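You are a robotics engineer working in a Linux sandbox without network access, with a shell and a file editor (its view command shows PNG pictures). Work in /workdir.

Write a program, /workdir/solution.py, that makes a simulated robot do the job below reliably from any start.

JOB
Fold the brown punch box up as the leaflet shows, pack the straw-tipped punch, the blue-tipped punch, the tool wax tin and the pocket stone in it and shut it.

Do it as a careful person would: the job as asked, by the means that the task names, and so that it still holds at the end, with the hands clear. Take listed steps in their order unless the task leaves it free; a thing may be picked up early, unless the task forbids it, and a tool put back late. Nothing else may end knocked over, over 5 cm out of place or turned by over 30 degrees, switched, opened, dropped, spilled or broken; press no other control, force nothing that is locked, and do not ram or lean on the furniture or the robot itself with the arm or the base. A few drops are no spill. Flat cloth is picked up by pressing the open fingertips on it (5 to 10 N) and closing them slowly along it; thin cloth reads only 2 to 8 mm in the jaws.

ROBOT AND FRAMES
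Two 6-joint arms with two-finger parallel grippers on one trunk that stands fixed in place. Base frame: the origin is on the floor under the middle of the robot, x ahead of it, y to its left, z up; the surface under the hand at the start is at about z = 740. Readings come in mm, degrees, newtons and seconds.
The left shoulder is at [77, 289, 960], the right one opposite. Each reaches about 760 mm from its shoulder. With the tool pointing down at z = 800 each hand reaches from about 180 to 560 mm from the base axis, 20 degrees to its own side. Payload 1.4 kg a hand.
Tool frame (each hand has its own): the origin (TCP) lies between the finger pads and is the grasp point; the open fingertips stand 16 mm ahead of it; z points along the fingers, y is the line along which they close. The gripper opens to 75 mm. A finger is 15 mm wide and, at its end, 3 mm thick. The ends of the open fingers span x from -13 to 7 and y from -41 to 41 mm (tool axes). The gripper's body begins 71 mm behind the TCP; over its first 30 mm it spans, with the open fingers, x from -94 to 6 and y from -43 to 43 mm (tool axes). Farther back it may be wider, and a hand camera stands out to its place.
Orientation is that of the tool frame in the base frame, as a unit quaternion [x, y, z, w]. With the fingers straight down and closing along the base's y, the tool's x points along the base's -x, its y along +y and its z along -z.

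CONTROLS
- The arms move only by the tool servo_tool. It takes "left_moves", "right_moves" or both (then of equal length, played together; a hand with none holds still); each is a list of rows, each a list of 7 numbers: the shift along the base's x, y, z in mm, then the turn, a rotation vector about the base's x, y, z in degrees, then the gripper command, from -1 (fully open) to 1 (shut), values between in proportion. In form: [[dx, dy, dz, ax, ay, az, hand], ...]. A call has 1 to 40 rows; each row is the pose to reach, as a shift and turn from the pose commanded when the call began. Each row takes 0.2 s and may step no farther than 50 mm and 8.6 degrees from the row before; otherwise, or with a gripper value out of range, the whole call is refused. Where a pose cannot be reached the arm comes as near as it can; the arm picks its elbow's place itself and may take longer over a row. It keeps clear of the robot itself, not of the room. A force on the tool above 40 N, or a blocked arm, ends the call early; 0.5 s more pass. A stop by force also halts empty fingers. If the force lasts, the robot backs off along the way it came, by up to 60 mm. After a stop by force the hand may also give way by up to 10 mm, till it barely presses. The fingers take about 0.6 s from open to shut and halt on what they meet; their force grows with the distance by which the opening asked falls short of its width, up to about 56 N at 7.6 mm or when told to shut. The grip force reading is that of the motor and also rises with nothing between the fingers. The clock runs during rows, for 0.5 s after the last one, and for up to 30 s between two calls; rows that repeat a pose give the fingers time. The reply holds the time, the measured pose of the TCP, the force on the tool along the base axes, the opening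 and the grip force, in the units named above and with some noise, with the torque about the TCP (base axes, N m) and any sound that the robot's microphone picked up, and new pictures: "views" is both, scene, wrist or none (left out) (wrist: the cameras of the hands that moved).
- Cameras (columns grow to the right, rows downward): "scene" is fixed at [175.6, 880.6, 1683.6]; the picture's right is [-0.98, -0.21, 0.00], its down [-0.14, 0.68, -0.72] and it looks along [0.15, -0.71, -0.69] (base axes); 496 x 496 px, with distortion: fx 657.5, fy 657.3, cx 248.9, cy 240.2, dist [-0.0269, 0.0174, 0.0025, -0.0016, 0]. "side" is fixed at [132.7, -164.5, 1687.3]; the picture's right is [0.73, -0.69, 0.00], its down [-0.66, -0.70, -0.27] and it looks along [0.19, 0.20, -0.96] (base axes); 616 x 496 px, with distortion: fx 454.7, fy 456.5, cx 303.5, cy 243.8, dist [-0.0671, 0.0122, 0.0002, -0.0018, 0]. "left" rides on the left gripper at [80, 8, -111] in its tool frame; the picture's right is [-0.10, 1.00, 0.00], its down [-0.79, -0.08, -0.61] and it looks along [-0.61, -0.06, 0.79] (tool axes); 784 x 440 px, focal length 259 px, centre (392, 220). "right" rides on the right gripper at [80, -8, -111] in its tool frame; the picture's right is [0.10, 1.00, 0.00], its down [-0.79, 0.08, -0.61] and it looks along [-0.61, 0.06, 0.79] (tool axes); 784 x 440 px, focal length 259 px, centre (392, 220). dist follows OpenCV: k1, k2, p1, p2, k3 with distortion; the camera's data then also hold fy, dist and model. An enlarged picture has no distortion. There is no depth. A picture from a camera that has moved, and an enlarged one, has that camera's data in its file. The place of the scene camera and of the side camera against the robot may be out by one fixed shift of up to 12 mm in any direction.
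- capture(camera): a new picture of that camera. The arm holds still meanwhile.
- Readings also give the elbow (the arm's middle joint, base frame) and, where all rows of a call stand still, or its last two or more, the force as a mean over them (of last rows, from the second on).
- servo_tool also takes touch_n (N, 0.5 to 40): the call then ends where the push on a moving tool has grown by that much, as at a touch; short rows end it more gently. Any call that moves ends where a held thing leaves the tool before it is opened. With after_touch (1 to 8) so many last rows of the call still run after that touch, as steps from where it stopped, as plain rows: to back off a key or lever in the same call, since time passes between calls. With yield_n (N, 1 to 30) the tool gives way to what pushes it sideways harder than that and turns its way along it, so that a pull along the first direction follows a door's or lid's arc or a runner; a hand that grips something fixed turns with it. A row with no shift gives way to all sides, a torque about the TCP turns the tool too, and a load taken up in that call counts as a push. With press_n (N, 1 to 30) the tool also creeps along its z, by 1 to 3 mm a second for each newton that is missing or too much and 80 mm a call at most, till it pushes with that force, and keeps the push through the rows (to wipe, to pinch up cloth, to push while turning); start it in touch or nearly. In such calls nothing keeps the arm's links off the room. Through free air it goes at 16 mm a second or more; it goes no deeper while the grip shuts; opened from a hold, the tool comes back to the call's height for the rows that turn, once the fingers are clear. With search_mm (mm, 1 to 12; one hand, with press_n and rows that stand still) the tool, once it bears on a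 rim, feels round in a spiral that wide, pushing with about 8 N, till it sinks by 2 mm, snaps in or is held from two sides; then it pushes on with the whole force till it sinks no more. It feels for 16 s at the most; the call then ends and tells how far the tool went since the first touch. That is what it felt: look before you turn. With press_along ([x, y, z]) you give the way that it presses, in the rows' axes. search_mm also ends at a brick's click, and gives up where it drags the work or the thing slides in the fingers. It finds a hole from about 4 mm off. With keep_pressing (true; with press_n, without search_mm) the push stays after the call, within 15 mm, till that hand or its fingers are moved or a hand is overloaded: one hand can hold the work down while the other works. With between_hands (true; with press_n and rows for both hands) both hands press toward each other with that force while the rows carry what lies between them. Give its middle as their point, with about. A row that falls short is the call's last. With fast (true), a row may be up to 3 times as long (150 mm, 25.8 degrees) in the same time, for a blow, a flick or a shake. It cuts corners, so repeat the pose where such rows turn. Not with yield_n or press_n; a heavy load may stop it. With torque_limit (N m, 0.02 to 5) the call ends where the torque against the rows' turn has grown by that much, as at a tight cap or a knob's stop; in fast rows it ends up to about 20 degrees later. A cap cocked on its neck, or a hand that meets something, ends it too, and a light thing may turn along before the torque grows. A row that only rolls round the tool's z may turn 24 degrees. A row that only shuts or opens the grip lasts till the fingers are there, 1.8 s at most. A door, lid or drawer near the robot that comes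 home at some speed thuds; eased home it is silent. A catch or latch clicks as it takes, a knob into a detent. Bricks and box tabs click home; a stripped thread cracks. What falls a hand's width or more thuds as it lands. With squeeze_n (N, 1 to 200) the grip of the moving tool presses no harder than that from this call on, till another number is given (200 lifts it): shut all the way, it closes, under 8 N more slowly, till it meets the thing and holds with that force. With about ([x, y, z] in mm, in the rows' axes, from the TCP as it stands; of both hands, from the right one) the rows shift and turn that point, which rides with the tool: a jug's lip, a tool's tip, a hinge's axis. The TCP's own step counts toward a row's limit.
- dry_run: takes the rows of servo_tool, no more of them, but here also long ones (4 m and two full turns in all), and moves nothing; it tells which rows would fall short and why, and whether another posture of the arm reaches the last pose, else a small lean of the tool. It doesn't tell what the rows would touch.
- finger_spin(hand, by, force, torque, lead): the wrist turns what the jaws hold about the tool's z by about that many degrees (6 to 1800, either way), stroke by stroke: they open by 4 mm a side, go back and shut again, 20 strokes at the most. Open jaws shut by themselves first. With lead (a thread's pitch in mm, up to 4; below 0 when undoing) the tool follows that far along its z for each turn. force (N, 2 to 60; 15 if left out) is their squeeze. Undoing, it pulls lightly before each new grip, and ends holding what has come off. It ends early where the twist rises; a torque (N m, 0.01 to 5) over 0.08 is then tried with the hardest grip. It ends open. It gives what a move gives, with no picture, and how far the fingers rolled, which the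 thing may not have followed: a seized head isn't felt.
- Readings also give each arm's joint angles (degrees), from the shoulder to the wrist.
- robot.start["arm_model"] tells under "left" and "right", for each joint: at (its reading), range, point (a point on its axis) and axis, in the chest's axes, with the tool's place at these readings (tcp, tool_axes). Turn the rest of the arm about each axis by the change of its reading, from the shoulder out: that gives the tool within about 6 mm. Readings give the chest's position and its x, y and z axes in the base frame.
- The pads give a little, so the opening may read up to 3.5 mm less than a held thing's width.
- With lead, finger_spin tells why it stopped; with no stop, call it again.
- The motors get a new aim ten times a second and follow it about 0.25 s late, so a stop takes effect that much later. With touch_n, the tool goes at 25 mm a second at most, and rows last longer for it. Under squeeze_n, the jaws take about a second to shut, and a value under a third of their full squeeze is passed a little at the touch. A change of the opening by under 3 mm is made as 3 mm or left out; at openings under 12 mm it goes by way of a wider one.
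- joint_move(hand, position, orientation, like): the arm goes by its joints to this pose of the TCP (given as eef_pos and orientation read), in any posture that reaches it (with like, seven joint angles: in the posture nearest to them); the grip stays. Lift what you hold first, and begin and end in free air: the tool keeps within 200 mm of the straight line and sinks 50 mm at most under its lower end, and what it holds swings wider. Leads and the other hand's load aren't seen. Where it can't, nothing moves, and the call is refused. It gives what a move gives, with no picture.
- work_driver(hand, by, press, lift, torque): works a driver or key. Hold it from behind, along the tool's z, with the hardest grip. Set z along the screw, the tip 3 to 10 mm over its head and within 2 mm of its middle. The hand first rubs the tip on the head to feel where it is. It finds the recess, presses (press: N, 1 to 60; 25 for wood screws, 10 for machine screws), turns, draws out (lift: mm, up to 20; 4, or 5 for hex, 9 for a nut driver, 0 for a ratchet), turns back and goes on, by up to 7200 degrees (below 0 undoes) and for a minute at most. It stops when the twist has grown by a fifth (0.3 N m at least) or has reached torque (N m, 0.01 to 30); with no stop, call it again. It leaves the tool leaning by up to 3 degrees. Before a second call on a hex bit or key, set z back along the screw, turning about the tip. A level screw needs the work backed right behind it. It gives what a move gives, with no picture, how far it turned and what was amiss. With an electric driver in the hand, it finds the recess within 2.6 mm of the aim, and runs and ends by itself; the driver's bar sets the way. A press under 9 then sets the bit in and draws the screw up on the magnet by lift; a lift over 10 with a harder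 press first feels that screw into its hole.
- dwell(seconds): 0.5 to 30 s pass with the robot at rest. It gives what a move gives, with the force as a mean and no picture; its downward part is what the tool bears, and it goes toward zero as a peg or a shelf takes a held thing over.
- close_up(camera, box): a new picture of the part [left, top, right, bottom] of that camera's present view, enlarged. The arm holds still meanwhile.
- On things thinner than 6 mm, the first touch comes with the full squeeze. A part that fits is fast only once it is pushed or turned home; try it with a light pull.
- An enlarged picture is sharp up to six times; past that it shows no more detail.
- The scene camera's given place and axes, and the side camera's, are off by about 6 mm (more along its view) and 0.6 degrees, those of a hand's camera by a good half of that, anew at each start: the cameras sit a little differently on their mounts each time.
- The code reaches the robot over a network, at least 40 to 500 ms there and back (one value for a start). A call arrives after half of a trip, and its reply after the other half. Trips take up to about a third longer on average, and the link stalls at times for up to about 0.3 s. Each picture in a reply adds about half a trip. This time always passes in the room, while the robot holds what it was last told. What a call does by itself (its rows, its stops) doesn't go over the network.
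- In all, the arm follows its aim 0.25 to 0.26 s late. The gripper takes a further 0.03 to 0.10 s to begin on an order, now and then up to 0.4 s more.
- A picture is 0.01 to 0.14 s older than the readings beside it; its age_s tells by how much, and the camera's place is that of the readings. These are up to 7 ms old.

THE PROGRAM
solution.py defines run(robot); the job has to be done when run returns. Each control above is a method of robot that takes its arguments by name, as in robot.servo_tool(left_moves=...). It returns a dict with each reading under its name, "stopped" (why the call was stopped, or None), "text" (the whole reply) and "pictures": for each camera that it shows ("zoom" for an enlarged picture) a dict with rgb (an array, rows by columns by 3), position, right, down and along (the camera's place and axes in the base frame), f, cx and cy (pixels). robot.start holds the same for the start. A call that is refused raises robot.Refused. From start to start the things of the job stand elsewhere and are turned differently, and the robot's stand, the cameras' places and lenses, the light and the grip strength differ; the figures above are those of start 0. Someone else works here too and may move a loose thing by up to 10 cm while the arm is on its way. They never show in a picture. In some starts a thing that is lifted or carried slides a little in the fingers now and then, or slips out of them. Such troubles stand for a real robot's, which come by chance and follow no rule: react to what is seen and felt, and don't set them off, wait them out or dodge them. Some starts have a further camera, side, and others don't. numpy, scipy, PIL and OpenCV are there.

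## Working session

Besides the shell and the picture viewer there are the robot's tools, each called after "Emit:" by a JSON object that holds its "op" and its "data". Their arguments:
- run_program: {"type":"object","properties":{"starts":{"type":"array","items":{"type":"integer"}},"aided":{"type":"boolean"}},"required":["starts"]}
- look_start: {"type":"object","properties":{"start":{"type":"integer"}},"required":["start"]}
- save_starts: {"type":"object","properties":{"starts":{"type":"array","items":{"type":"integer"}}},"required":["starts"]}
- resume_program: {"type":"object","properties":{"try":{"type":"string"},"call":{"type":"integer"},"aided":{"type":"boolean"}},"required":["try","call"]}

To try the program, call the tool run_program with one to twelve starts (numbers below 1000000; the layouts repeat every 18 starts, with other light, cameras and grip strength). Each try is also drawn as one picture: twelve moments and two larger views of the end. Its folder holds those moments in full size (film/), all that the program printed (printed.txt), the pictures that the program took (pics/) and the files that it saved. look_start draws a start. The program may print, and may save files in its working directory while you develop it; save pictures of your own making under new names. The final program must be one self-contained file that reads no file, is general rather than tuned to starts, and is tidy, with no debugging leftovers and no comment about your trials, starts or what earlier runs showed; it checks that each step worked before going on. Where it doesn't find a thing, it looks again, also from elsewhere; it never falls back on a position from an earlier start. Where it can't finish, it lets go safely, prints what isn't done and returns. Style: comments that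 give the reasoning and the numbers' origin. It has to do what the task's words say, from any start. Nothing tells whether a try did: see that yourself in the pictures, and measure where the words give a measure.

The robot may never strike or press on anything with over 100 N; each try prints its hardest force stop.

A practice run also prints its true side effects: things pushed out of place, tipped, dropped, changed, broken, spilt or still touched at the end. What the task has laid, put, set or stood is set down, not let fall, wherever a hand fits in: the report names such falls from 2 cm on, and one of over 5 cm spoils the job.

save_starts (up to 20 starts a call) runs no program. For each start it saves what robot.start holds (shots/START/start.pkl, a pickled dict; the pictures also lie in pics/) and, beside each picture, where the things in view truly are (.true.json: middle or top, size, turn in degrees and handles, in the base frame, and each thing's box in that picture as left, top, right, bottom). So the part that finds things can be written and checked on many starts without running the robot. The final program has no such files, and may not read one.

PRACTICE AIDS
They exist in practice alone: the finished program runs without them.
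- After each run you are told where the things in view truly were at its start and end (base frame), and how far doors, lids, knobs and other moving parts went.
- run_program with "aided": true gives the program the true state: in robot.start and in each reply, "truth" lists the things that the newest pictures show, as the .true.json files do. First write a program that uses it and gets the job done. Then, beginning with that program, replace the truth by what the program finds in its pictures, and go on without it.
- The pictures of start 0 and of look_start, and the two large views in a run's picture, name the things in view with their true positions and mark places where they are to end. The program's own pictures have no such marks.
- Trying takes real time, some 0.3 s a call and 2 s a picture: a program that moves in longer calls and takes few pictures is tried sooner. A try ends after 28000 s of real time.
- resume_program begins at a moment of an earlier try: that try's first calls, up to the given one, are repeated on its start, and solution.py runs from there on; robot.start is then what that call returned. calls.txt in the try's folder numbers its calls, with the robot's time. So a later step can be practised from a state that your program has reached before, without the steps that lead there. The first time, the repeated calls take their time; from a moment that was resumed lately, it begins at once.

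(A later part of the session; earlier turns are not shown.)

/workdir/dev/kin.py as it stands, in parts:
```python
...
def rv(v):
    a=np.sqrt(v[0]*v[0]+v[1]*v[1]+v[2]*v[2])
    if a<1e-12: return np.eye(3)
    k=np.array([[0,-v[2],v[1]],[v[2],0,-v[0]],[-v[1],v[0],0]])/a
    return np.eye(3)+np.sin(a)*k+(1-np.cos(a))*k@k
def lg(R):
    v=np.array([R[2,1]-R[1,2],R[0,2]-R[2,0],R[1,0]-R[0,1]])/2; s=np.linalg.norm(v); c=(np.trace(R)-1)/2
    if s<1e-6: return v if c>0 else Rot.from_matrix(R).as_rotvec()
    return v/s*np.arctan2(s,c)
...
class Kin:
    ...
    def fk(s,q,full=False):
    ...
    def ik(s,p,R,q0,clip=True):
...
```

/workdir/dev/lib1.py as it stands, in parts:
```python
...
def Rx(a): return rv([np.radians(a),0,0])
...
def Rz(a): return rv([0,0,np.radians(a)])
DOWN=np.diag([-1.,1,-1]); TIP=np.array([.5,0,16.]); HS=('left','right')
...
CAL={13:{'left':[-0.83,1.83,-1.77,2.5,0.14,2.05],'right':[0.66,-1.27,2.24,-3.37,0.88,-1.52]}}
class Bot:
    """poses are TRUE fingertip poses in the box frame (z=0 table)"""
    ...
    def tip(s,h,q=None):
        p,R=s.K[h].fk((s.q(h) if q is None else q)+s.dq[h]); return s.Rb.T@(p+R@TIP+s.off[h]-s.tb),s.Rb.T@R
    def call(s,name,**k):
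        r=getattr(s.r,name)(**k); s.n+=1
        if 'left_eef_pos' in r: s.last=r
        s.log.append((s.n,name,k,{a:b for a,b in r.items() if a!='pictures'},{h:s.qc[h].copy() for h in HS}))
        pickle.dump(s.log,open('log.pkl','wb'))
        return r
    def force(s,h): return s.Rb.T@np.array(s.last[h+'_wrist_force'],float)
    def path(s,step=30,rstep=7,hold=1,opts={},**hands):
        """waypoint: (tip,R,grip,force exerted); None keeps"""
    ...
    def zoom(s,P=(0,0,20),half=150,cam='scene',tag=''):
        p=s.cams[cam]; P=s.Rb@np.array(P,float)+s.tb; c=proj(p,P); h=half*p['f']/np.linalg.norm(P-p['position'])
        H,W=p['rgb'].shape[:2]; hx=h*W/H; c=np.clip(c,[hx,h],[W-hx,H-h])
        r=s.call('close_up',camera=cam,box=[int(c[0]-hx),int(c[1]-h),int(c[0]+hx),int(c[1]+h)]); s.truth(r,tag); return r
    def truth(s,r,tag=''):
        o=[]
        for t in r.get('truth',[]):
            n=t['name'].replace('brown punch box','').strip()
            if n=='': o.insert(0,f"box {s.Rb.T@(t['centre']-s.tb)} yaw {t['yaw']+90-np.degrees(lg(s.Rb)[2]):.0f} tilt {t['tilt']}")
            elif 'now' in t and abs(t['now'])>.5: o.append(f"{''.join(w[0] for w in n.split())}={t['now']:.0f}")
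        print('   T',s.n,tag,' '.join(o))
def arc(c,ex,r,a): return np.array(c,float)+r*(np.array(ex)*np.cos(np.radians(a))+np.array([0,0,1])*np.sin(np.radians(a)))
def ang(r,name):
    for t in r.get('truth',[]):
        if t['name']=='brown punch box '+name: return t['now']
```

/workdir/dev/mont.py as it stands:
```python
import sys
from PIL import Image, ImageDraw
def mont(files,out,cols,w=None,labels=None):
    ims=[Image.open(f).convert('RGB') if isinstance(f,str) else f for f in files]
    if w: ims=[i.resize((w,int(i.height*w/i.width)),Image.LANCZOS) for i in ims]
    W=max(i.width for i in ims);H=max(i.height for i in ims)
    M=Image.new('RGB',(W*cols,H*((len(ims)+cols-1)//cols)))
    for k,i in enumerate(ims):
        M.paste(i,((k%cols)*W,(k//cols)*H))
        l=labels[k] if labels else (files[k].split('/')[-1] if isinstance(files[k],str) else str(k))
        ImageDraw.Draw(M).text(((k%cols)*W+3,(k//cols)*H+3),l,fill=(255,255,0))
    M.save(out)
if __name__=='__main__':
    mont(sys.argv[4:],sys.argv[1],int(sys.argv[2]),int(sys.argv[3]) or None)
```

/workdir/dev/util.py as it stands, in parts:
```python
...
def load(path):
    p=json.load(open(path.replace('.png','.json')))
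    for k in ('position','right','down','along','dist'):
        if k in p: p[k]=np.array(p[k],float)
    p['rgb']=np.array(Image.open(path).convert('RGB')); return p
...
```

```bash
cd /workdir; cat > solution.py <<'E'
import sys; sys.path.insert(0,'/workdir/dev')
from lib1 import *
Z=np.zeros(3); UP=np.array([0,0,1.]); V=np.array([0,1.,0]); U=np.array([1.,0,0])
def run(robot):
    b=Bot(robot,CAL[13]); b.off['left'][2]=4.5; b.off['left'][1]=4
    def look(t,h='left',cam='left'):
        r=b.call('capture',camera=cam); print(b.n,t,b.tip(h)[0],b.force(h),end=' '); b.truth(r); return ang(r,'left side')
    b.path(right=[([0,-40,100],Rx(30)@DOWN,1),([0,-40,15],),([0,-40,2],),(None,None,None,-28*UP)],left=[([0,100,100],DOWN,1),([0,100,15],),([0,100,3],),(None,None,None,-12*UP)])
    for y in (3,6,9,12,15):
        b.path(left=[(None,None,None,-12*UP+y*U)]); print('mu card',y,b.tip('left')[0],b.force('left'))
        if b.tip('left')[0][0]>15: break
    b.path(left=[(None,None,None,Z),([0,100,20],),([0,135,20],)])
    N=17
    b.path(left=[([0,130,1],),([0,130,0],None,None,-1.5*UP),([0,124,0],),(None,None,None,-1.5*UP-N*V)],right=[(None,)]*3+[(None,None,None,-28*UP+5*V)],step=8)
    def P(a,N=N,M=7.5,L=42): 
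        r=arc(Z,V,1,a); t=arc(Z,V,1,a+90)
        return (76.5*V+r*L+3*V,DOWN,None,-r*N+t*M)
    b.path(left=[P(0,N,0),P(5,N,3),P(10,N,5),P(20),P(35),P(50)],step=2); look(50)
    b.call('dwell',seconds=5); a=look('held')
    b.path(left=[P(a,0,0,60)],right=[(None,None,None,-25*UP)]); look('rel')
    RR=Rx(-45)@DOWN
    b.path(left=[([0,140,25],RR),([0,132,2],),([0,110,2],None,None,-3*V)],step=8); look('under')
    H=np.array([0,76.5,1.5])
    def Q(a,F=0,L=35): return (arc(H,V,L,a)+arc(Z,V,3,a-90),Rx(-np.interp(a,[40,90,150],[45,35,15]))@DOWN,None,arc(Z,V,F,a+90))
    lo=10
    for top in (115,145,160,180):
        F=4
        for a in list(np.arange(lo,top,15))+[top,top]:
            b.path(left=[Q(a,F)],step=6); p=b.tip('left')[0]-H; act=np.degrees(np.arctan2(p[2],p[1]))%360+5
            if act>300: act-=360
            F=float(np.clip(F+.2*35*np.radians(a+5-act),0,12))
        look(f'{top} F={F:.1f}')
        lo=max(top*.55-35,10)
        b.path(left=[Q(a,0,36) for a in np.arange(top,lo,-10)],step=12); look('rel')
    b.call('dwell',seconds=30); look('rel 30')
    F=4
    for a in list(np.arange(lo,top,15))+[top,top]:
        b.path(left=[Q(a,F)],step=6); p=b.tip('left')[0]-H; act=np.degrees(np.arctan2(p[2],p[1]))%360+5
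        F=float(np.clip(F+.2*35*np.radians(a+5-act),0,12))
    b.call('dwell',seconds=20); look('held 20'); b.zoom()
    b.path(left=[Q(a,0,36) for a in np.arange(top,lo,-10)],step=12); look('rel')
    b.call('dwell',seconds=30); look('rel 30'); b.zoom()
E
```

```text
(no output)
```

Emit:
{"op": "run_program", "data": {"starts": [13], "aided": true}}

```text
start 13: the program ran to its end; ended at 196 s after 88 calls; force stops 1, the hardest at 40 N; side effects: punch box is still touched; picture: runs/020_start13/film.png
truly, at the start (base frame, mm): brown punch box middle [360.0, -50.0, 741.0], turned -93.0 degrees; straw-tipped punch middle [471.0, 128.0, 749.0], turned -31.0 degrees; brown punch box inside top [361.0, -50.0, 743.0], turned -93.0 degrees; blue-tipped punch middle [395.0, 243.0, 748.0], turned -146.0 degrees; tool wax tin middle [406.0, -231.0, 749.0], turned -53.0 degrees; pocket stone middle [499.0, -212.0, 748.0], turned -100.0 degrees; brown punch box right side middle [354.0, -149.0, 741.0], turned to -0.0 degrees (shut 90.0, open 0.0); brown punch box left front ear middle [276.0, 54.0, 741.0], turned to -0.0 degrees (shut 90.0, open 0.0); brown punch box left side middle [365.0, 49.0, 741.0], turned to -0.0 degrees (shut 90.0, open 0.0); brown punch box right back ear middle [440.0, -154.0, 741.0], turned to 0.0 degrees (shut 90.0, open 0.0); brown punch box right front ear middle [265.0, -144.0, 741.0], turned to -0.0 degrees (shut 90.0, open 0.0); brown punch box left back ear middle [451.0, 44.0, 741.0], turned to 0.0 degrees (shut 90.0, open 0.0); brown punch box front wall middle [273.0, -45.0, 741.0], turned to -0.0 degrees (shut 90.0, open 0.0); brown punch box back wall middle [446.0, -55.0, 741.0], turned to -0.0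 degrees (shut 90.0, open 0.0); brown punch box wall top middle [247.0, -44.0, 741.0], turned to -0.0 degrees (shut 90.0, open 0.0); brown punch box inner wall middle [222.0, -42.0, 741.0], turned to -0.0 degrees (shut 90.0, open 0.0)
truly, at the end (base frame, mm): brown punch box middle [370.0, -49.0, 741.0], turned -98.0 degrees; straw-tipped punch middle [471.0, 128.0, 749.0], turned -31.0 degrees; brown punch box inside top [371.0, -49.0, 743.0], turned -98.0 degrees; blue-tipped punch middle [395.0, 243.0, 748.0], turned -146.0 degrees; tool wax tin middle [406.0, -231.0, 749.0], turned -53.0 degrees; pocket stone middle [497.0, -220.0, 748.0], turned -103.0 degrees; brown punch box left side middle [384.0, 49.0, 742.0], turned to 0.1 degrees (shut 90.0, open 0.0); brown punch box right side middle [356.0, -147.0, 742.0], turned to 0.2 degrees (shut 90.0, open 0.0); brown punch box left front ear middle [295.0, 62.0, 742.0], turned to 0.2 degrees (shut 90.0, open 0.0); brown punch box front wall middle [284.0, -37.0, 742.0], turned to 0.1 degrees (shut 90.0, open 0.0); brown punch box left back ear middle [469.0, 37.0, 742.0], turned to 0.1 degrees (shut 90.0, open 0.0); brown punch box right front ear middle [267.0, -134.0, 742.0], turned to 0.1 degrees (shut 90.0, open 0.0); brown punch box right back ear middle [441.0, -159.0, 742.0], turned to 0.2 degrees (shut 90.0, open 0.0); brown punch box back wall middle [456.0, -61.0, 741.0], turned to 0.1 degrees (shut 90.0, open 0.0); brown punch box wall top middle [258.0, -33.0, 742.0], turned to -0.0 degrees (shut 90.0, open 0.0); brown punch box inner wall middle [233.0, -30.0, 742.0], turned to -0.0 degrees (shut 90.0, open 0.0)
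truly, parts that move: brown punch box right side turns from 90 (shut) to 0 (open) degrees: -0 at the start, -0 to 0.2 on the way, 0.2 at the end; brown punch box left front ear turns from 90 (shut) to 0 (open) degrees: -0 at the start, -0 to 0.3 on the way, 0.2 at the end; brown punch box left side turns from 90 (shut) to 0 (open) degrees: -0 at the start, -0 to 12.7 on the way, 0.1 at the end; brown punch box right back ear turns from 90 (shut) to 0 (open) degrees: 0 at the start, 0 to 0.2 on the way, 0.2 at the end; brown punch box right front ear turns from 90 (shut) to 0 (open) degrees: -0 at the start, -0 to 0.1 on the way, 0.1 at the end; brown punch box left back ear turns from 90 (shut) to 0 (open) degrees: 0 at the start, 0 to 0.3 on the way, 0.1 at the end; brown punch box front wall turns from 90 (shut) to 0 (open) degrees: -0 at the start, -0 to 0.1 on the way, 0.1 at the end; brown punch box back wall turns from 90 (shut) to 0 (open) degrees: -0 at the start, -0 to 0.2 on the way, 0.1 at the end
mu card 3 [  1.8 102.4   0.9] [-3.3  0.7 11.1]
mu card 6 [  2.9 103.2   1. ] [-4.9  1.9 10.3]
mu card 9 [  4.2 103.7   0.8] [-9.3  2.3  9.9]
STOP stopped in row 3 (right hand): the force on the tool passed its limit at 40 N (the readings are from after the stop); the commanded pose is now the measured one
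mu card 12 [ -3.1 105.2   6. ] [ 1.8 -1.8 -1.3]
mu card 15 [121.1  91.5   6.5] [ 3.2 -2.4 -0.3]
10 50 [ 18.1 117.8  10.3] [ 1.  17.9  1.1]    T 10  box [9.3 1.6 1. ] yaw -5 tilt 0 ls=13
12 held [ 18.1 117.4  10.4] [ 1.9 16.9  1.4]    T 12  box [9.3 1.6 1. ] yaw -5 tilt 0 ls=13
14 rel [ 11.3 137.6   6. ] [ 1.3 -0.4 -0.9]    T 14  box [9.3 1.6 1. ] yaw -5 tilt 0
16 under [ 20.7 123.9  -0.1] [-3.2  9.9  5.3]    T 16  box [9.3 1.6 1. ] yaw -5 tilt 0
26 115 F=0.2 [14.8 61.6 32.6] [-0.7 -0.4  0.3]    T 26  box [9.3 1.6 1. ] yaw -5 tilt 0
28 rel [ 15.  106.1  17.9] [ 0.5 -0.7  1.1]    T 28  box [9.3 1.6 1. ] yaw -5 tilt 0
39 145 F=0.5 [14.8 47.6 21.8] [-0.6  0.9 -0.3]    T 39  box [9.3 1.6 1. ] yaw -5 tilt 0
41 rel [ 15.1 103.1  21.7] [-3.6 -0.   2.3]    T 41  box [9.3 1.6 1. ] yaw -5 tilt 0
52 160 F=0.2 [13.6 44.3 12.4] [-0.8  2.  -0.4]    T 52  box [9.3 1.6 1. ] yaw -5 tilt 0
54 rel [15.9 94.6 28.8] [ 2.  -0.7 -0.1]    T 54  box [9.3 1.6 1. ] yaw -5 tilt 0
66 180 F=0.9 [13.2 42.9  3.2] [-0.9  0.3  0.4]    T 66  box [9.3 1.6 1. ] yaw -5 tilt 0
68 rel [13.9 90.2 30.8] [ 0.2 -1.4  0.1]    T 68  box [9.3 1.6 1. ] yaw -5 tilt 0
70 rel 30 [13.6 90.6 30.6] [ 0.8 -0.2  0.2]    T 70  box [9.3 1.6 1. ] yaw -5 tilt 0
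82 held 20 [13.6 42.1  2.9] [0.4 1.2 2.6]    T 82  box [10.3  1.6  1. ] yaw -5 tilt 0
   T 83  box [10.3  1.6  1. ] yaw -5 tilt 0
85 rel [14.7 90.4 31. ] [2.1 0.3 0.3]    T 85  box [10.3  1.6  1. ] yaw -5 tilt 0
87 rel 30 [14.2 90.9 30.4] [ 0.  -0.5 -0.6]    T 87  box [10.3  1.6  1. ] yaw -5 tilt 0
   T 88  box [10.3  1.6  1. ] yaw -5 tilt 0
```

```bash
cd /workdir; cat > solution.py <<'E'
import sys; sys.path.insert(0,'/workdir/dev')
from lib1 import *
Z=np.zeros(3); UP=np.array([0,0,1.]); V=np.array([0,1.,0]); U=np.array([1.,0,0])
def run(robot):
    b=Bot(robot,CAL[13]); b.off['left'][1]=4; b.off['left'][2]=2
    def gap():
        r=b.call('capture',camera='right'); a=ang(r,'right side'); c=ang(r,'left side') or 0
        z=153*np.sin(np.radians(a))+44.5*np.sin(np.radians(a+c)); p,R=b.tip('left')
        if pad: p=p+R@[0,37.5,0]
        return f'{a:.1f}:{p[2]-z:.1f}'
    b.path(right=[([0,-110,100],Rx(20)@DOWN,1),([0,-110,15],),([0,-110,2],),(None,None,None,-20*UP)],left=[([0,135,100],DOWN,1),([0,133,30],)])
    for N,l0,lean,pad,step in ((8,0,0,0,6),(8,0,1.4,0,6),(4,0,0,0,6),(12,0,0,0,6),(8,0,0,0,2),(8,-6,0,0,6),(8,-4,0,1,6)):
        def W(p,F=Z,a=0):
            R=Rx(l0+lean*a)@DOWN
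            return (p-R@[0,37.5,0] if pad else p+3*V),R,(-1 if pad else 1),F
        b.path(left=[W(130*V+20*UP)],hold=4)
        b.path(left=[W(128*V),W(128*V,-3*UP),W(121*V,-3*UP),W(121*V,-2*UP-N*V)],step=8); z0=b.tip('left')[0][2]
        def P(a,N=N,M=1.5,L=196): 
            r=arc(Z,V,1,a); t=arc(Z,V,1,a+90)
            return W(-76.5*V+r*L,-r*N+t*M,a)
        b.path(left=[P(0,N,0),P(1,N,1),P(4)],step=2); o=[gap()]
        for k in range(3):
            b.path(left=[P(8),P(13)],step=step); o.append(gap())
            b.path(left=[P(8),P(4)],step=step); o.append(gap())
            if float(o[-1].split(':')[0])<1: break
        print((N,l0,lean,pad,step),'z0 %.1f'%z0,*o)
        b.path(left=[P(2,3,0),W(135*V+10*UP)])
E
```

```text
(no output)
```

Emit:
{"op": "run_program", "data": {"starts": [13], "aided": true}}

```text
start 13: the program ran to its end; ended at 171 s after 120 calls; force stops 0; side effects: punch box right side is still touched; picture: runs/021_start13/film.png
truly, at the start (base frame, mm): brown punch box middle [360.0, -50.0, 741.0], turned -93.0 degrees; straw-tipped punch middle [471.0, 128.0, 749.0], turned -31.0 degrees; brown punch box inside top [361.0, -50.0, 743.0], turned -93.0 degrees; blue-tipped punch middle [395.0, 243.0, 748.0], turned -146.0 degrees; tool wax tin middle [406.0, -231.0, 749.0], turned -53.0 degrees; pocket stone middle [499.0, -212.0, 748.0], turned -100.0 degrees; brown punch box right side middle [354.0, -149.0, 741.0], turned to -0.0 degrees (shut 90.0, open 0.0); brown punch box left front ear middle [276.0, 54.0, 741.0], turned to -0.0 degrees (shut 90.0, open 0.0); brown punch box left side middle [365.0, 49.0, 741.0], turned to -0.0 degrees (shut 90.0, open 0.0); brown punch box right back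 ear middle [440.0, -154.0, 741.0], turned to 0.0 degrees (shut 90.0, open 0.0); brown punch box right front ear middle [265.0, -144.0, 741.0], turned to -0.0 degrees (shut 90.0, open 0.0); brown punch box left back ear middle [451.0, 44.0, 741.0], turned to 0.0 degrees (shut 90.0, open 0.0); brown punch box front wall middle [273.0, -45.0, 741.0], turned to -0.0 degrees (shut 90.0, open 0.0); brown punch box back wall middle [446.0, -55.0, 741.0], turned to -0.0 degrees (shut 90.0, open 0.0); brown punch box wall top middle [247.0, -44.0, 741.0], turned to -0.0 degrees (shut 90.0, open 0.0); brown punch box inner wall middle [222.0, -42.0, 741.0], turned to -0.0 degrees (shut 90.0, open 0.0)
truly, at the end (base frame, mm): brown punch box middle [360.0, -54.0, 741.0], turned -93.0 degrees; straw-tipped punch middle [471.0, 128.0, 749.0], turned -31.0 degrees; brown punch box inside top [362.0, -54.0, 743.0], turned -93.0 degrees; blue-tipped punch middle [395.0, 243.0, 748.0], turned -146.0 degrees; tool wax tin middle [406.0, -231.0, 749.0], turned -53.0 degrees; pocket stone middle [499.0, -212.0, 748.0], turned -100.0 degrees; brown punch box right side middle [355.0, -153.0, 741.0], turned to -0.1 degrees (shut 90.0, open 0.0); brown punch box left side middle [366.0, 45.0, 742.0], turned to 1.1 degrees (shut 90.0, open 0.0); brown punch box right back ear middle [441.0, -158.0, 742.0], turned to 0.5 degrees (shut 90.0, open 0.0); brown punch box left front ear middle [277.0, 50.0, 742.0], turned to -0.0 degrees (shut 90.0, open 0.0); brown punch box right front ear middle [265.0, -147.0, 742.0], turned to 0.3 degrees (shut 90.0, open 0.0); brown punch box left back ear middle [452.0, 40.0, 742.0], turned to -0.0 degrees (shut 90.0, open 0.0); brown punch box front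 wall middle [274.0, -49.0, 742.0], turned to 0.4 degrees (shut 90.0, open 0.0); brown punch box back wall middle [447.0, -59.0, 741.0], turned to 0.0 degrees (shut 90.0, open 0.0); brown punch box wall top middle [248.0, -47.0, 742.0], turned to -0.0 degrees (shut 90.0, open 0.0); brown punch box inner wall middle [223.0, -46.0, 742.0], turned to -0.0 degrees (shut 90.0, open 0.0)
truly, parts that move: brown punch box right side turns from 90 (shut) to 0 (open) degrees: -0 at the start, -0.1 to 12.7 on the way, -0.1 at the end; brown punch box left front ear turns from 90 (shut) to 0 (open) degrees: -0 at the start, -0.1 to -0 on the way, -0 at the end; brown punch box left side turns from 90 (shut) to 0 (open) degrees: -0 at the start, -0 to 6.6 on the way, 1.1 at the end; brown punch box right back ear turns from 90 (shut) to 0 (open) degrees: 0 at the start, 0 to 0.5 on the way, 0.5 at the end; brown punch box right front ear turns from 90 (shut) to 0 (open) degrees: -0 at the start, -0 to 0.3 on the way, 0.3 at the end; brown punch box left back ear turns from 90 (shut) to 0 (open) degrees: 0 at the start, 0 to 0 on the way, -0 at the end; brown punch box front wall turns from 90 (shut) to 0 (open) degrees: -0 at the start, -0 to 0.6 on the way, 0.4 at the end; brown punch box back wall turns from 90 (shut) to 0 (open) degrees: -0 at the start, -0 to 3.5 on the way, 0 at the end
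(8, 0, 0, 0, 6) z0 -2.4 3.2:-1.4 10.8:-0.0 5.8:-1.4 10.9:0.0 5.7:-1.4 11.0:0.1 5.6:-1.4
(8, 0, 1.4, 0, 6) z0 -2.5 4.9:-2.0 12.7:-1.2 3.4:-1.6 12.4:-1.6 3.4:-1.7 12.6:-0.9 3.5:-1.8
(4, 0, 0, 0, 6) z0 -2.7 3.8:-2.1 11.7:-0.7 5.9:-2.4 11.4:-0.9 5.8:-2.5 11.7:-0.8 5.9:-2.4
(12, 0, 0, 0, 6) z0 -1.6 2.6:-0.4 10.7:0.4 5.2:-1.1 9.9:0.2 4.9:-0.9 10.0:-0.2 5.0:-0.9
(8, 0, 0, 0, 2) z0 -2.5 3.6:-2.3 11.4:-1.1 6.1:-2.5 11.9:-1.1 5.8:-2.7 11.1:-1.2 6.3:-2.4
(8, -6, 0, 0, 6) z0 -2.0 3.7:-1.7 11.3:-0.4 6.3:-2.3 11.4:-0.5 5.9:-1.9 11.5:-0.3 6.1:-2.1
(8, -4, 0, 1, 6) z0 1.0 3.5:-2.3 11.2:-1.3 6.2:-2.9 11.0:-1.2 6.2:-2.9 11.3:-1.7 5.5:-3.1
```

```bash
cd /workdir; cat > solution.py <<'E'
import sys; sys.path.insert(0,'/workdir/dev')
from lib1 import *
Z=np.zeros(3); UP=np.array([0,0,1.]); V=np.array([0,1.,0]); U=np.array([1.,0,0])
def run(robot):
    b=Bot(robot,CAL[13]); b.off['left'][2]=3; b.off['left'][1]=4
    def look(t,h='left',cam='left'):
        r=b.call('capture',camera=cam); print(b.n,t,b.tip(h)[0],b.force(h),end=' '); b.truth(r); return ang(r,'left side')
    b.path(right=[([0,-30,100],Rx(35)@DOWN,1),([0,-30,15],),([0,-30,2],),(None,None,None,-20*UP)],left=[([0,135,100],DOWN,1),([0,132,20],)])
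    N=9
    b.path(left=[([0,130,1],),([0,130,0],None,None,-2*UP),([0,124,0],),(None,None,None,-1.5*UP-N*V)],right=[(None,)]*3+[(None,None,None,-20*UP+5*V)],step=8)
    p0=b.tip('left')[0]
    def P(a,N=N,M=7.5,L=44.5): 
        r=arc(Z,V,1,a); t=arc(Z,V,1,a+90)
        return (76.5*V+r*L+3*V,Rx(a*.45)@DOWN,None,-r*N+t*M)
    b.path(left=[P(0,N,0),P(5,N,3),P(12,N,5)],step=2); F=5
    for i in range(10):
        act=np.degrees(np.arcsin((b.tip('left')[0][2]-p0[2]-1)/44.5)); print('act %.1f F %.1f'%(act,F))
        if act>33: break
        if i: F+=np.clip((6-(act-last))*.25,-.5,1)
        last=act; b.path(left=[P(act+6,N,F)],step=2)
    b.call('dwell',seconds=3); a=look('held')
    b.path(left=[P(a,0,0,60)],right=[(None,None,None,-20*UP)]); a=look('rel')
    if a<4: return
    RR=Rx(-45)@DOWN
    b.path(left=[([0,140,25],RR),([0,132,2],),([0,110,2],None,None,-3*V)],step=8); look('under')
    H=np.array([0,76.5,1.5])
    def Q(a,F=0,L=35): return (arc(H,V,L,a)+arc(Z,V,3,a-90),Rx(-np.interp(a,[40,90,150],[45,35,15]))@DOWN,None,arc(Z,V,F,a+90))
    def swing(lo,top):
        F=4
        for a in list(np.arange(lo,top,15))+[top,top]:
            b.path(left=[Q(a,F)],step=6); p=b.tip('left')[0]-H; act=np.degrees(np.arctan2(p[2],p[1]))%360+5
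            if act>300: act-=360
            F=float(np.clip(F+.2*35*np.radians(a+5-act),3,12))
        return F
    lo=10
    for top in (115,145,160,180):
        F=swing(lo,top)
        look(f'{top} F={F:.1f}')
        lo=max(top*.55-35,10)
        b.path(left=[Q(a,0,36) for a in np.arange(top,lo,-10)],step=12); look('rel')
    b.call('dwell',seconds=30); look('rel 30')
    swing(lo,top)
    b.call('dwell',seconds=20); look('held 20'); b.zoom()
    b.path(left=[Q(a,0,36) for a in np.arange(top,lo,-10)],step=12); look('rel')
    b.call('dwell',seconds=30); look('rel 30'); b.zoom()
E
```

```text
(no output)
```

Emit:
{"op": "run_program", "data": {"starts": [13], "aided": true}}

```text
start 13: the program ran to its end; ended at 181 s after 82 calls; force stops 0; side effects: punch box is still touched; picture: runs/022_start13/film.png
truly, at the start (base frame, mm): brown punch box middle [360.0, -50.0, 741.0], turned -93.0 degrees; straw-tipped punch middle [471.0, 128.0, 749.0], turned -31.0 degrees; brown punch box inside top [361.0, -50.0, 743.0], turned -93.0 degrees; blue-tipped punch middle [395.0, 243.0, 748.0], turned -146.0 degrees; tool wax tin middle [406.0, -231.0, 749.0], turned -53.0 degrees; pocket stone middle [499.0, -212.0, 748.0], turned -100.0 degrees; brown punch box right side middle [354.0, -149.0, 741.0], turned to -0.0 degrees (shut 90.0, open 0.0); brown punch box left front ear middle [276.0, 54.0, 741.0], turned to -0.0 degrees (shut 90.0, open 0.0); brown punch box left side middle [365.0, 49.0, 741.0], turned to -0.0 degrees (shut 90.0, open 0.0); brown punch box right back ear middle [440.0, -154.0, 741.0], turned to 0.0 degrees (shut 90.0, open 0.0); brown punch box right front ear middle [265.0, -144.0, 741.0], turned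 to -0.0 degrees (shut 90.0, open 0.0); brown punch box left back ear middle [451.0, 44.0, 741.0], turned to 0.0 degrees (shut 90.0, open 0.0); brown punch box front wall middle [273.0, -45.0, 741.0], turned to -0.0 degrees (shut 90.0, open 0.0); brown punch box back wall middle [446.0, -55.0, 741.0], turned to -0.0 degrees (shut 90.0, open 0.0); brown punch box wall top middle [247.0, -44.0, 741.0], turned to -0.0 degrees (shut 90.0, open 0.0); brown punch box inner wall middle [222.0, -42.0, 741.0], turned to -0.0 degrees (shut 90.0, open 0.0)
truly, at the end (base frame, mm): brown punch box middle [360.0, -50.0, 741.0], turned -93.0 degrees; straw-tipped punch middle [471.0, 128.0, 749.0], turned -31.0 degrees; brown punch box inside top [362.0, -50.0, 743.0], turned -93.0 degrees; blue-tipped punch middle [395.0, 243.0, 748.0], turned -146.0 degrees; tool wax tin middle [406.0, -231.0, 749.0], turned -53.0 degrees; pocket stone middle [499.0, -212.0, 748.0], turned -100.0 degrees; brown punch box left side middle [365.0, 49.0, 744.0], turned to 5.5 degrees (shut 90.0, open 0.0); brown punch box right side middle [354.0, -149.0, 742.0], turned to 0.1 degrees (shut 90.0, open 0.0); brown punch box back wall middle [446.0, -55.0, 741.0], turned to 0.1 degrees (shut 90.0, open 0.0); brown punch box left back ear middle [451.0, 44.0, 744.0], turned to 0.0 degrees (shut 90.0, open 0.0); brown punch box front wall middle [273.0, -45.0, 741.0], turned to 0.0 degrees (shut 90.0, open 0.0); brown punch box left front ear middle [276.0, 54.0, 744.0], turned to -0.0 degrees (shut 90.0, open 0.0); brown punch box right back ear middle [440.0, -153.0, 742.0], turned to 0.1 degrees (shut 90.0, open 0.0); brown punch box right front ear middle [265.0, -144.0, 742.0], turned to -0.0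 degrees (shut 90.0, open 0.0); brown punch box wall top middle [247.0, -44.0, 742.0], turned to -0.0 degrees (shut 90.0, open 0.0); brown punch box inner wall middle [222.0, -42.0, 742.0], turned to -0.0 degrees (shut 90.0, open 0.0)
truly, parts that move: brown punch box right side turns from 90 (shut) to 0 (open) degrees: -0 at the start, -0 to 0.1 on the way, 0.1 at the end; brown punch box left front ear turns from 90 (shut) to 0 (open) degrees: -0 at the start, -0 to -0 on the way, -0 at the end; brown punch box left side turns from 90 (shut) to 0 (open) degrees: -0 at the start, -0 to 19.7 on the way, 5.5 at the end; brown punch box right back ear turns from 90 (shut) to 0 (open) degrees: 0 at the start, 0 to 0.1 on the way, 0.1 at the end; brown punch box right front ear turns from 90 (shut) to 0 (open) degrees: -0 at the start, -0 to -0 on the way, -0 at the end; brown punch box left back ear turns from 90 (shut) to 0 (open) degrees: 0 at the start, 0 to 0 on the way, 0 at the end; brown punch box front wall turns from 90 (shut) to 0 (open) degrees: -0 at the start, -0 to -0 on the way, 0 at the end; brown punch box back wall turns from 90 (shut) to 0 (open) degrees: -0 at the start, -0 to 0.1 on the way, 0.1 at the end
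act 18.8 F 5.0
act 39.7 F 5.0
6 held [12.9 56.8 28.8] [-1.4  0.6  0.5]    T 6  box [0.4 0.1 1. ] yaw 0 tilt 0 ls=6
8 rel [ -2.  138.2   3.4] [ 2.  -2.  -0.6]    T 8  box [0.4 0.1 1. ] yaw 0 tilt 0 ls=5
10 under [ -0.2 102.3   8.7] [ 0.7 -0.4  0.4]    T 10  box [0.4 0.1 1. ] yaw 0 tilt 0 ls=5
20 115 F=3.0 [ 1.1 54.5 39.7] [-1.8  0.9 -0.1]    T 20  box [0.4 0.1 1. ] yaw 0 tilt 0 ls=5
22 rel [ -1.8 107.4  20.8] [-1.   0.2  0.6]    T 22  box [0.4 0.1 1. ] yaw 0 tilt 0 ls=5
33 145 F=3.0 [ 0.5 45.3 22.1] [-1.5  0.3  1.1]    T 33  box [0.4 0.1 1. ] yaw 0 tilt 0 ls=5
35 rel [ -0.3 102.8  25.6] [ 2.  -0.7 -0.5]    T 35  box [0.4 0.1 1. ] yaw 0 tilt 0 ls=5
46 160 F=3.0 [-2.4 45.4 11.1] [-0.6  0.5  1.6]    T 46  box [0.4 0.1 1. ] yaw 0 tilt 0 ls=5
48 rel [ 0.4 96.9 33.2] [-0.5 -0.3  0.6]    T 48  box [0.4 0.1 1. ] yaw 0 tilt 0 ls=5
60 180 F=3.0 [-3.4 47.3  1.1] [-1.5  1.4  3. ]    T 60  box [0.4 0.1 1. ] yaw 0 tilt 0 ls=5
62 rel [ 0.2 91.3 33.8] [ 1.5 -0.8 -0.2]    T 62  box [0.4 0.1 1. ] yaw 0 tilt 0 ls=5
64 rel 30 [-0.2 91.5 33.7] [-0.3  0.4 -0.6]    T 64  box [0.4 0.1 1. ] yaw 0 tilt 0 ls=5
76 held 20 [-2.9 47.2  1.3] [0.1 0.7 2.6]    T 76  box [0.4 0.1 1. ] yaw 0 tilt 0 ls=5
   T 77  box [0.4 0.1 1. ] yaw 0 tilt 0 ls=5
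79 rel [-0.4 90.5 33.8] [ 0.3 -0.2  0.2]    T 79  box [0.4 0.1 1. ] yaw 0 tilt 0 ls=5
81 rel 30 [-1.1 92.  33.3] [-0.1 -0.2 -0.8]    T 81  box [0.4 0.1 1. ] yaw 0 tilt 0 ls=6
   T 82  box [0.4 0.1 1. ] yaw 0 tilt 0 ls=6
```

```bash
cd /workdir; cat > dev/reach.py <<'E'
import sys; sys.path.insert(0,'/workdir/dev')
from lib1 import *
am=pickle.load(open('shots/13/start.pkl','rb'))['arm_model']
K=Kin(am['right'],np.array([0,0,960.])); print(K.rng, K.at, K.pt, K.ax, K.tcp)
q0=np.array([18.7,17.4,90.8,71.3,89.7,18.9])
def ok(P,d,roll=0):
    z=np.array([0,0,-1.]); ax=np.cross(z,d); s=np.linalg.norm(ax); R=(rv(ax/s*np.arctan2(s,z@d)) if s>1e-6 else np.eye(3))@Rz(roll)@DOWN
    q=q0
    p0,R0=K.fk(q0); v=lg(R@R0.T); p=P-R@TIP
    for t in(.5,1): q,e=K.ik(p0+(p-p0)*t,rv(v*t)@R0,q,False)
    m=np.minimum(q-K.rng[:,0],K.rng[:,1]-q)[:5].min()
    return e<1 and m>3,q
for y in (-150,-75,0,75,150):
    rows=[]
    for ty in (60,45,30,15,0,-15,-30,-45,-60):
        s=f'{ty:4d} '
        for x in (180,260,340,420,500,580):
            for tx in (-45,-30,-15,0,15,30,45,60):
                t=np.hypot(tx,ty); d=np.array([0,0,-1.]) if t==0 else np.array([tx/t*np.sin(np.radians(t)),ty/t*np.sin(np.radians(t)),-np.cos(np.radians(t))])
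                o=ok(np.array([x,y,745.]),d)[0]; s+=('0' if tx==ty==0 else '#') if o else '.'
            s+=' | '
        rows.append(s)
    print('y',y,' x=180,260,340,420,500,580; cols: pointing +x by -45..60; rows pointing +y'); print('\n'.join(rows))
E
python3 dev/reach.py
```

```text
[[-148.  173.]
 [ -88.  118.]
 [   2.  175.]
 [ -88.   88.]
 [   2.  178.]
 [-118.  118.]] [19.8 19.  88.9 72.1 89.8 19.8] [[  60.  -300.   919.1]
 [  78.8 -293.2  960. ]
 [ 159.6 -264.2 1209.7]
 [ 396.4 -179.2 1191.5]
 [ 433.6 -165.8 1117.6]
 [ 396.4 -179.  1082.2]] [[ 0.   0.   1. ]
 [-0.3  0.9  0. ]
 [-0.3  0.9  0. ]
 [-0.3  0.9  0. ]
 [-0.9 -0.3 -0. ]
 [-0.   0.  -1. ]] [ 352.3 -178.4  951.3]
y -150  x=180,260,340,420,500,580; cols: pointing +x by -45..60; rows pointing +y
  60 ####.... | #####... | .#####.. | ..#####. | ...####. | ....#### | 
  45 ####.... | #####... | .#####.. | ..#####. | ...##### | ....#### | 
  30 ####.... | #####... | .######. | ..#####. | ...##### | ....#### | 
  15 #####... | ######.. | .######. | ..###### | ...##### | ....#### | 
   0 ###0#### | ###0#### | .##0#### | ..#0#### | ...0#### | ....#### | 
 -15 ######## | ######## | .####### | ..###### | ...##### | .....### | 
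 -30 ######## | .####### | ..###### | ...##### | ....#### | .....### | 
 -45 .####### | ..###### | ...##### | ....#### | .....### | ......## | 
 -60 ...####. | ....###. | .....##. | .....### | ......## | ......## | 
y -75  x=180,260,340,420,500,580; cols: pointing +x by -45..60; rows pointing +y
  60 ####.... | #####... | .#####.. | ..####.. | ...####. | ....#### | 
  45 ####.... | ######.. | .#####.. | ..#####. | ...##### | ....#### | 
  30 #####... | #######. | .######. | ..###### | ...##### | ....#### | 
  15 ######## | ######## | .####### | ..###### | ...##### | ....#### | 
   0 ###0#### | ###0#### | .##0#### | ..#0#### | ...0#### | .....### | 
 -15 ######## | .####### | ..###### | ...##### | ....#### | .....### | 
 -30 .####### | ..###### | ...##### | ....#### | .....### | ......## | 
 -45 ..#####. | ...##### | ....#### | .....### | ......## | .......# | 
 -60 ........ | ........ | ........ | ........ | ........ | .......# | 
y 0  x=180,260,340,420,500,580; cols: pointing +x by -45..60; rows pointing +y
  60 ####.... | #####... | .#####.. | .#####.. | ...####. | ....#### | 
  45 ######.. | ######.. | .######. | ..#####. | ...##### | ....#### | 
  30 ######## | #######. | .####### | ..###### | ...##### | ....#### | 
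  15 ######## | ######## | .####### | ..###### | ....#### | .....### | 
   0 ###0#### | .##0#### | ..#0#### | ...0#### | ....#### | .....### | 
 -15 .####### | ..###### | ...##### | ....#### | .....### | ......## | 
 -30 ..###### | ...##### | ....#### | .....### | ......## | .......# | 
 -45 ........ | ........ | ........ | .......# | .......# | ........ | 
 -60 ........ | ........ | ........ | ........ | ........ | ........ | 
y 75  x=180,260,340,420,500,580; cols: pointing +x by -45..60; rows pointing +y
  60 #####... | #####... | ######.. | .######. | ...##### | ....#### | 
  45 #######. | #######. | .######. | ..###### | ...##### | ....#### | 
  30 ######## | ######## | .####### | ..###### | ....#### | .....### | 
  15 ######## | .####### | ..###### | ...##### | ....#### | .....### | 
   0 ###0#### | .##0#### | ...0#### | ....#### | .....### | ......## | 
 -15 ..###### | ...##### | ....#### | .....### | ......## | .......# | 
 -30 ........ | ......#. | ......## | .......# | .......# | ........ | 
 -45 ........ | ........ | ........ | ........ | ........ | ........ | 
 -60 ........ | ........ | ........ | ........ | ........ | ........ | 
y 150  x=180,260,340,420,500,580; cols: pointing +x by -45..60; rows pointing +y
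  60 ######.. | ######.. | .######. | ..#####. | ...##### | .....### | 
  45 ######## | ######## | .####### | ..###### | ....#### | .....### | 
  30 ######## | .####### | ..###### | ...##### | ....#### | ......## | 
  15 ######## | .####### | ...##### | ....#### | .....### | ......## | 
   0 ..#0#### | ...0#### | ....#### | .....### | ......## | ........ | 
 -15 ....###. | .....### | ......## | .......# | ........ | ........ | 
 -30 ........ | ........ | ........ | ........ | ........ | ........ | 
 -45 ........ | ........ | ........ | ........ | ........ | ........ | 
 -60 ........ | ........ | ........ | ........ | ........ | ........ | 
```

```bash
cd /workdir; python3 - <<'E'
s=open('solution.py').read()
s=s.replace("""b.path(left=[([0,140,25],RR),([0,132,2],),([0,110,2],None,None,-3*V)],step=8); look('under')""","""b.path(left=[([0,140,25],RR),([0,132,0],None,None,-2*UP),([0,116,0],None,None,-2*UP-3*V),(None,None,None,-2*UP-8*V)],step=8); look('under')
    b.path(left=[([0,114,8],None,None,2*UP-8*V),([0,110,16],None,None,3*UP-6*V),([0,104,22],None,None,3*UP-5*V)],step=4); a=look('up')
    if a<15: return""").replace("lo=10\n","lo=45\n").replace("Rx(-45)@DOWN","Rx(-52)@DOWN").replace("[45,35,15]","[52,35,15]")
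open('solution.py','w').write(s)
E
python3 dev/mont.py dev/m1.png 6 330 shots/{0,1,2,3,4,5,6,7,8,9,10,11,12,13,14,15,16,17}/pics/*scene.png
```

```text
(no output)
```

Emit:
{"op": "run_program", "data": {"starts": [13], "aided": true}}

```text
start 13: the program ran to its end; ended at 184 s after 82 calls; force stops 0; side effects: punch box is still touched; picture: runs/023_start13/film.png
truly, at the start (base frame, mm): brown punch box middle [360.0, -50.0, 741.0], turned -93.0 degrees; straw-tipped punch middle [471.0, 128.0, 749.0], turned -31.0 degrees; brown punch box inside top [361.0, -50.0, 743.0], turned -93.0 degrees; blue-tipped punch middle [395.0, 243.0, 748.0], turned -146.0 degrees; tool wax tin middle [406.0, -231.0, 749.0], turned -53.0 degrees; pocket stone middle [499.0, -212.0, 748.0], turned -100.0 degrees; brown punch box right side middle [354.0, -149.0, 741.0], turned to -0.0 degrees (shut 90.0, open 0.0); brown punch box left front ear middle [276.0, 54.0, 741.0], turned to -0.0 degrees (shut 90.0, open 0.0); brown punch box left side middle [365.0, 49.0, 741.0], turned to -0.0 degrees (shut 90.0, open 0.0); brown punch box right back ear middle [440.0, -154.0, 741.0], turned to 0.0 degrees (shut 90.0, open 0.0); brown punch box right front ear middle [265.0, -144.0, 741.0], turned to -0.0 degrees (shut 90.0, open 0.0); brown punch box left back ear middle [451.0, 44.0, 741.0], turned to 0.0 degrees (shut 90.0, open 0.0); brown punch box front wall middle [273.0, -45.0, 741.0], turned to -0.0 degrees (shut 90.0, open 0.0); brown punch box back wall middle [446.0, -55.0, 741.0], turned to -0.0 degrees (shut 90.0, open 0.0); brown punch box wall top middle [247.0, -44.0, 741.0], turned to -0.0 degrees (shut 90.0, open 0.0); brown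 punch box inner wall middle [222.0, -42.0, 741.0], turned to -0.0 degrees (shut 90.0, open 0.0)
truly, at the end (base frame, mm): brown punch box middle [360.0, -51.0, 741.0], turned -93.0 degrees; straw-tipped punch middle [471.0, 128.0, 749.0], turned -31.0 degrees; brown punch box inside top [362.0, -51.0, 743.0], turned -93.0 degrees; blue-tipped punch middle [395.0, 243.0, 748.0], turned -146.0 degrees; tool wax tin middle [406.0, -231.0, 749.0], turned -53.0 degrees; pocket stone middle [499.0, -212.0, 748.0], turned -100.0 degrees; brown punch box left side middle [364.0, 24.0, 764.0], turned to 95.6 degrees (shut 90.0, open 0.0); brown punch box right side middle [354.0, -150.0, 742.0], turned to 0.1 degrees (shut 90.0, open 0.0); brown punch box left back ear middle [444.0, 36.0, 765.0], turned to -43.2 degrees (shut 90.0, open 0.0); brown punch box left front ear middle [284.0, 48.0, 766.0], turned to -43.1 degrees (shut 90.0, open 0.0); brown punch box back wall middle [447.0, -55.0, 741.0], turned to 0.1 degrees (shut 90.0, open 0.0); brown punch box front wall middle [273.0, -46.0, 742.0], turned to 0.0 degrees (shut 90.0, open 0.0); brown punch box right back ear middle [440.0, -154.0, 742.0], turned to 0.1 degrees (shut 90.0, open 0.0); brown punch box right front ear middle [265.0, -144.0, 742.0], turned to -0.0 degrees (shut 90.0, open 0.0); brown punch box wall top middle [248.0, -44.0, 742.0], turned to -0.0 degrees (shut 90.0, open 0.0); brown punch box inner wall middle [222.0, -43.0, 742.0], turned to -0.0 degrees (shut 90.0, open 0.0)
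truly, parts that move: brown punch box right side turns from 90 (shut) to 0 (open) degrees: -0 at the start, -0 to 0.1 on the way, 0.1 at the end; brown punch box left front ear turns from 90 (shut) to 0 (open) degrees: -0 at the start, -75.7 to -0 on the way, -43.1 at the end; brown punch box left side turns from 90 (shut) to 0 (open) degrees: -0 at the start, -0 to 159.8 on the way, 95.6 at the end; brown punch box right back ear turns from 90 (shut) to 0 (open) degrees: 0 at the start, 0 to 0.1 on the way, 0.1 at the end; brown punch box right front ear turns from 90 (shut) to 0 (open) degrees: -0 at the start, -0 to -0 on the way, -0 at the end; brown punch box left back ear turns from 90 (shut) to 0 (open) degrees: 0 at the start, -75.7 to 0 on the way, -43.2 at the end; brown punch box front wall turns from 90 (shut) to 0 (open) degrees: -0 at the start, -0 to -0 on the way, 0 at the end; brown punch box back wall turns from 90 (shut) to 0 (open) degrees: -0 at the start, -0 to 0.1 on the way, 0.1 at the end
act 16.0 F 5.0
act 38.5 F 5.0
6 held [15.1 55.8 27.1] [ 0.4 -1.   0.3]    T 6  box [0.4 0.1 1. ] yaw 0 tilt 0 ls=6
8 rel [ -2.6 137.8   4.2] [ 0.  -0.3 -0.7]    T 8  box [0.4 0.1 1. ] yaw 0 tilt 0 ls=6
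10 under [  0.3 121.7  -1.5] [-0.2 10.5  3.3]    T 10  box [0.4 0.1 1. ] yaw 0 tilt 0 ls=5
12 up [  0.4 103.7  26.1] [ 1.3  4.6 -1.4]    T 12  box [ 0.5 -0.9  1. ] yaw 0 tilt 0 ls=49
20 115 F=4.6 [ 0.5 60.9 34.7] [-0.5  3.2  0.8]    T 20  box [ 0.5 -0.9  1. ] yaw 0 tilt 0 ls=116
22 rel [  0.8 107.1  21.8] [-0.5 -0.4  0.3]    T 22  box [ 0.5 -0.9  1. ] yaw 0 tilt 0 ls=62
33 145 F=6.3 [-1.9 50.3 26. ] [-0.9  3.7  4.5]    T 33  box [ 0.5 -0.9  1. ] yaw 0 tilt 0 ls=136 lbe=-4 lfe=-4
35 rel [  0.6 102.9  26.3] [-1.1  0.1  1.1]    T 35  box [ 0.5 -0.9  1. ] yaw 0 tilt 0 ls=76 lbe=-1 lfe=-1
46 160 F=9.7 [-1.4 46.6 23.5] [-0.4  2.9  8.5]    T 46  box [ 0.5 -0.9  1. ] yaw 0 tilt 0 ls=142 lbe=-15 lfe=-15
48 rel [ 1.6 95.9 33.2] [-0.8 -0.3  1.1]    T 48  box [ 0.5 -0.9  1. ] yaw 0 tilt 0 ls=82 lbe=-1 lfe=-2
60 180 F=12.0 [ 0.4 38.3 18.4] [ 0.2 -1.6 11.8]    T 60  box [ 0.5 -0.9  1. ] yaw 0 tilt 0 ls=154 lbe=-54 lfe=-54
62 rel [ 0.5 90.8 35.5] [-1.2 -0.5  0.3]    T 62  box [ 0.5 -0.9  1. ] yaw 0 tilt 0 ls=90 lbe=-35 lfe=-35
64 rel 30 [ 0.5 91.2 35.3] [-0.4 -0.4  0.4]    T 64  box [ 0.5 -0.9  1. ] yaw 0 tilt 0 ls=90 lbe=-35 lfe=-35
76 held 20 [ 0.9 37.2 14.4] [ 0.7  0.4 11.3]    T 76  box [ 0.5 -0.9  1. ] yaw 0 tilt 0 ls=160 lbe=-76 lfe=-76
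   T 77  box [ 0.5 -0.9  1. ] yaw 0 tilt 0 ls=160 lbe=-76 lfe=-76
79 rel [-0.  91.1 37.1] [ 0.  -0.4  0.1]    T 79  box [ 0.5 -0.9  1. ] yaw 0 tilt 0 ls=96 lbe=-43 lfe=-43
81 rel 30 [-0.6 91.9 36.3] [-0.3 -0.2  0.9]    T 81  box [ 0.5 -0.9  1. ] yaw 0 tilt 0 ls=96 lbe=-43 lfe=-43
   T 82  box [ 0.5 -0.9  1. ] yaw 0 tilt 0 ls=96 lbe=-43 lfe=-43
```

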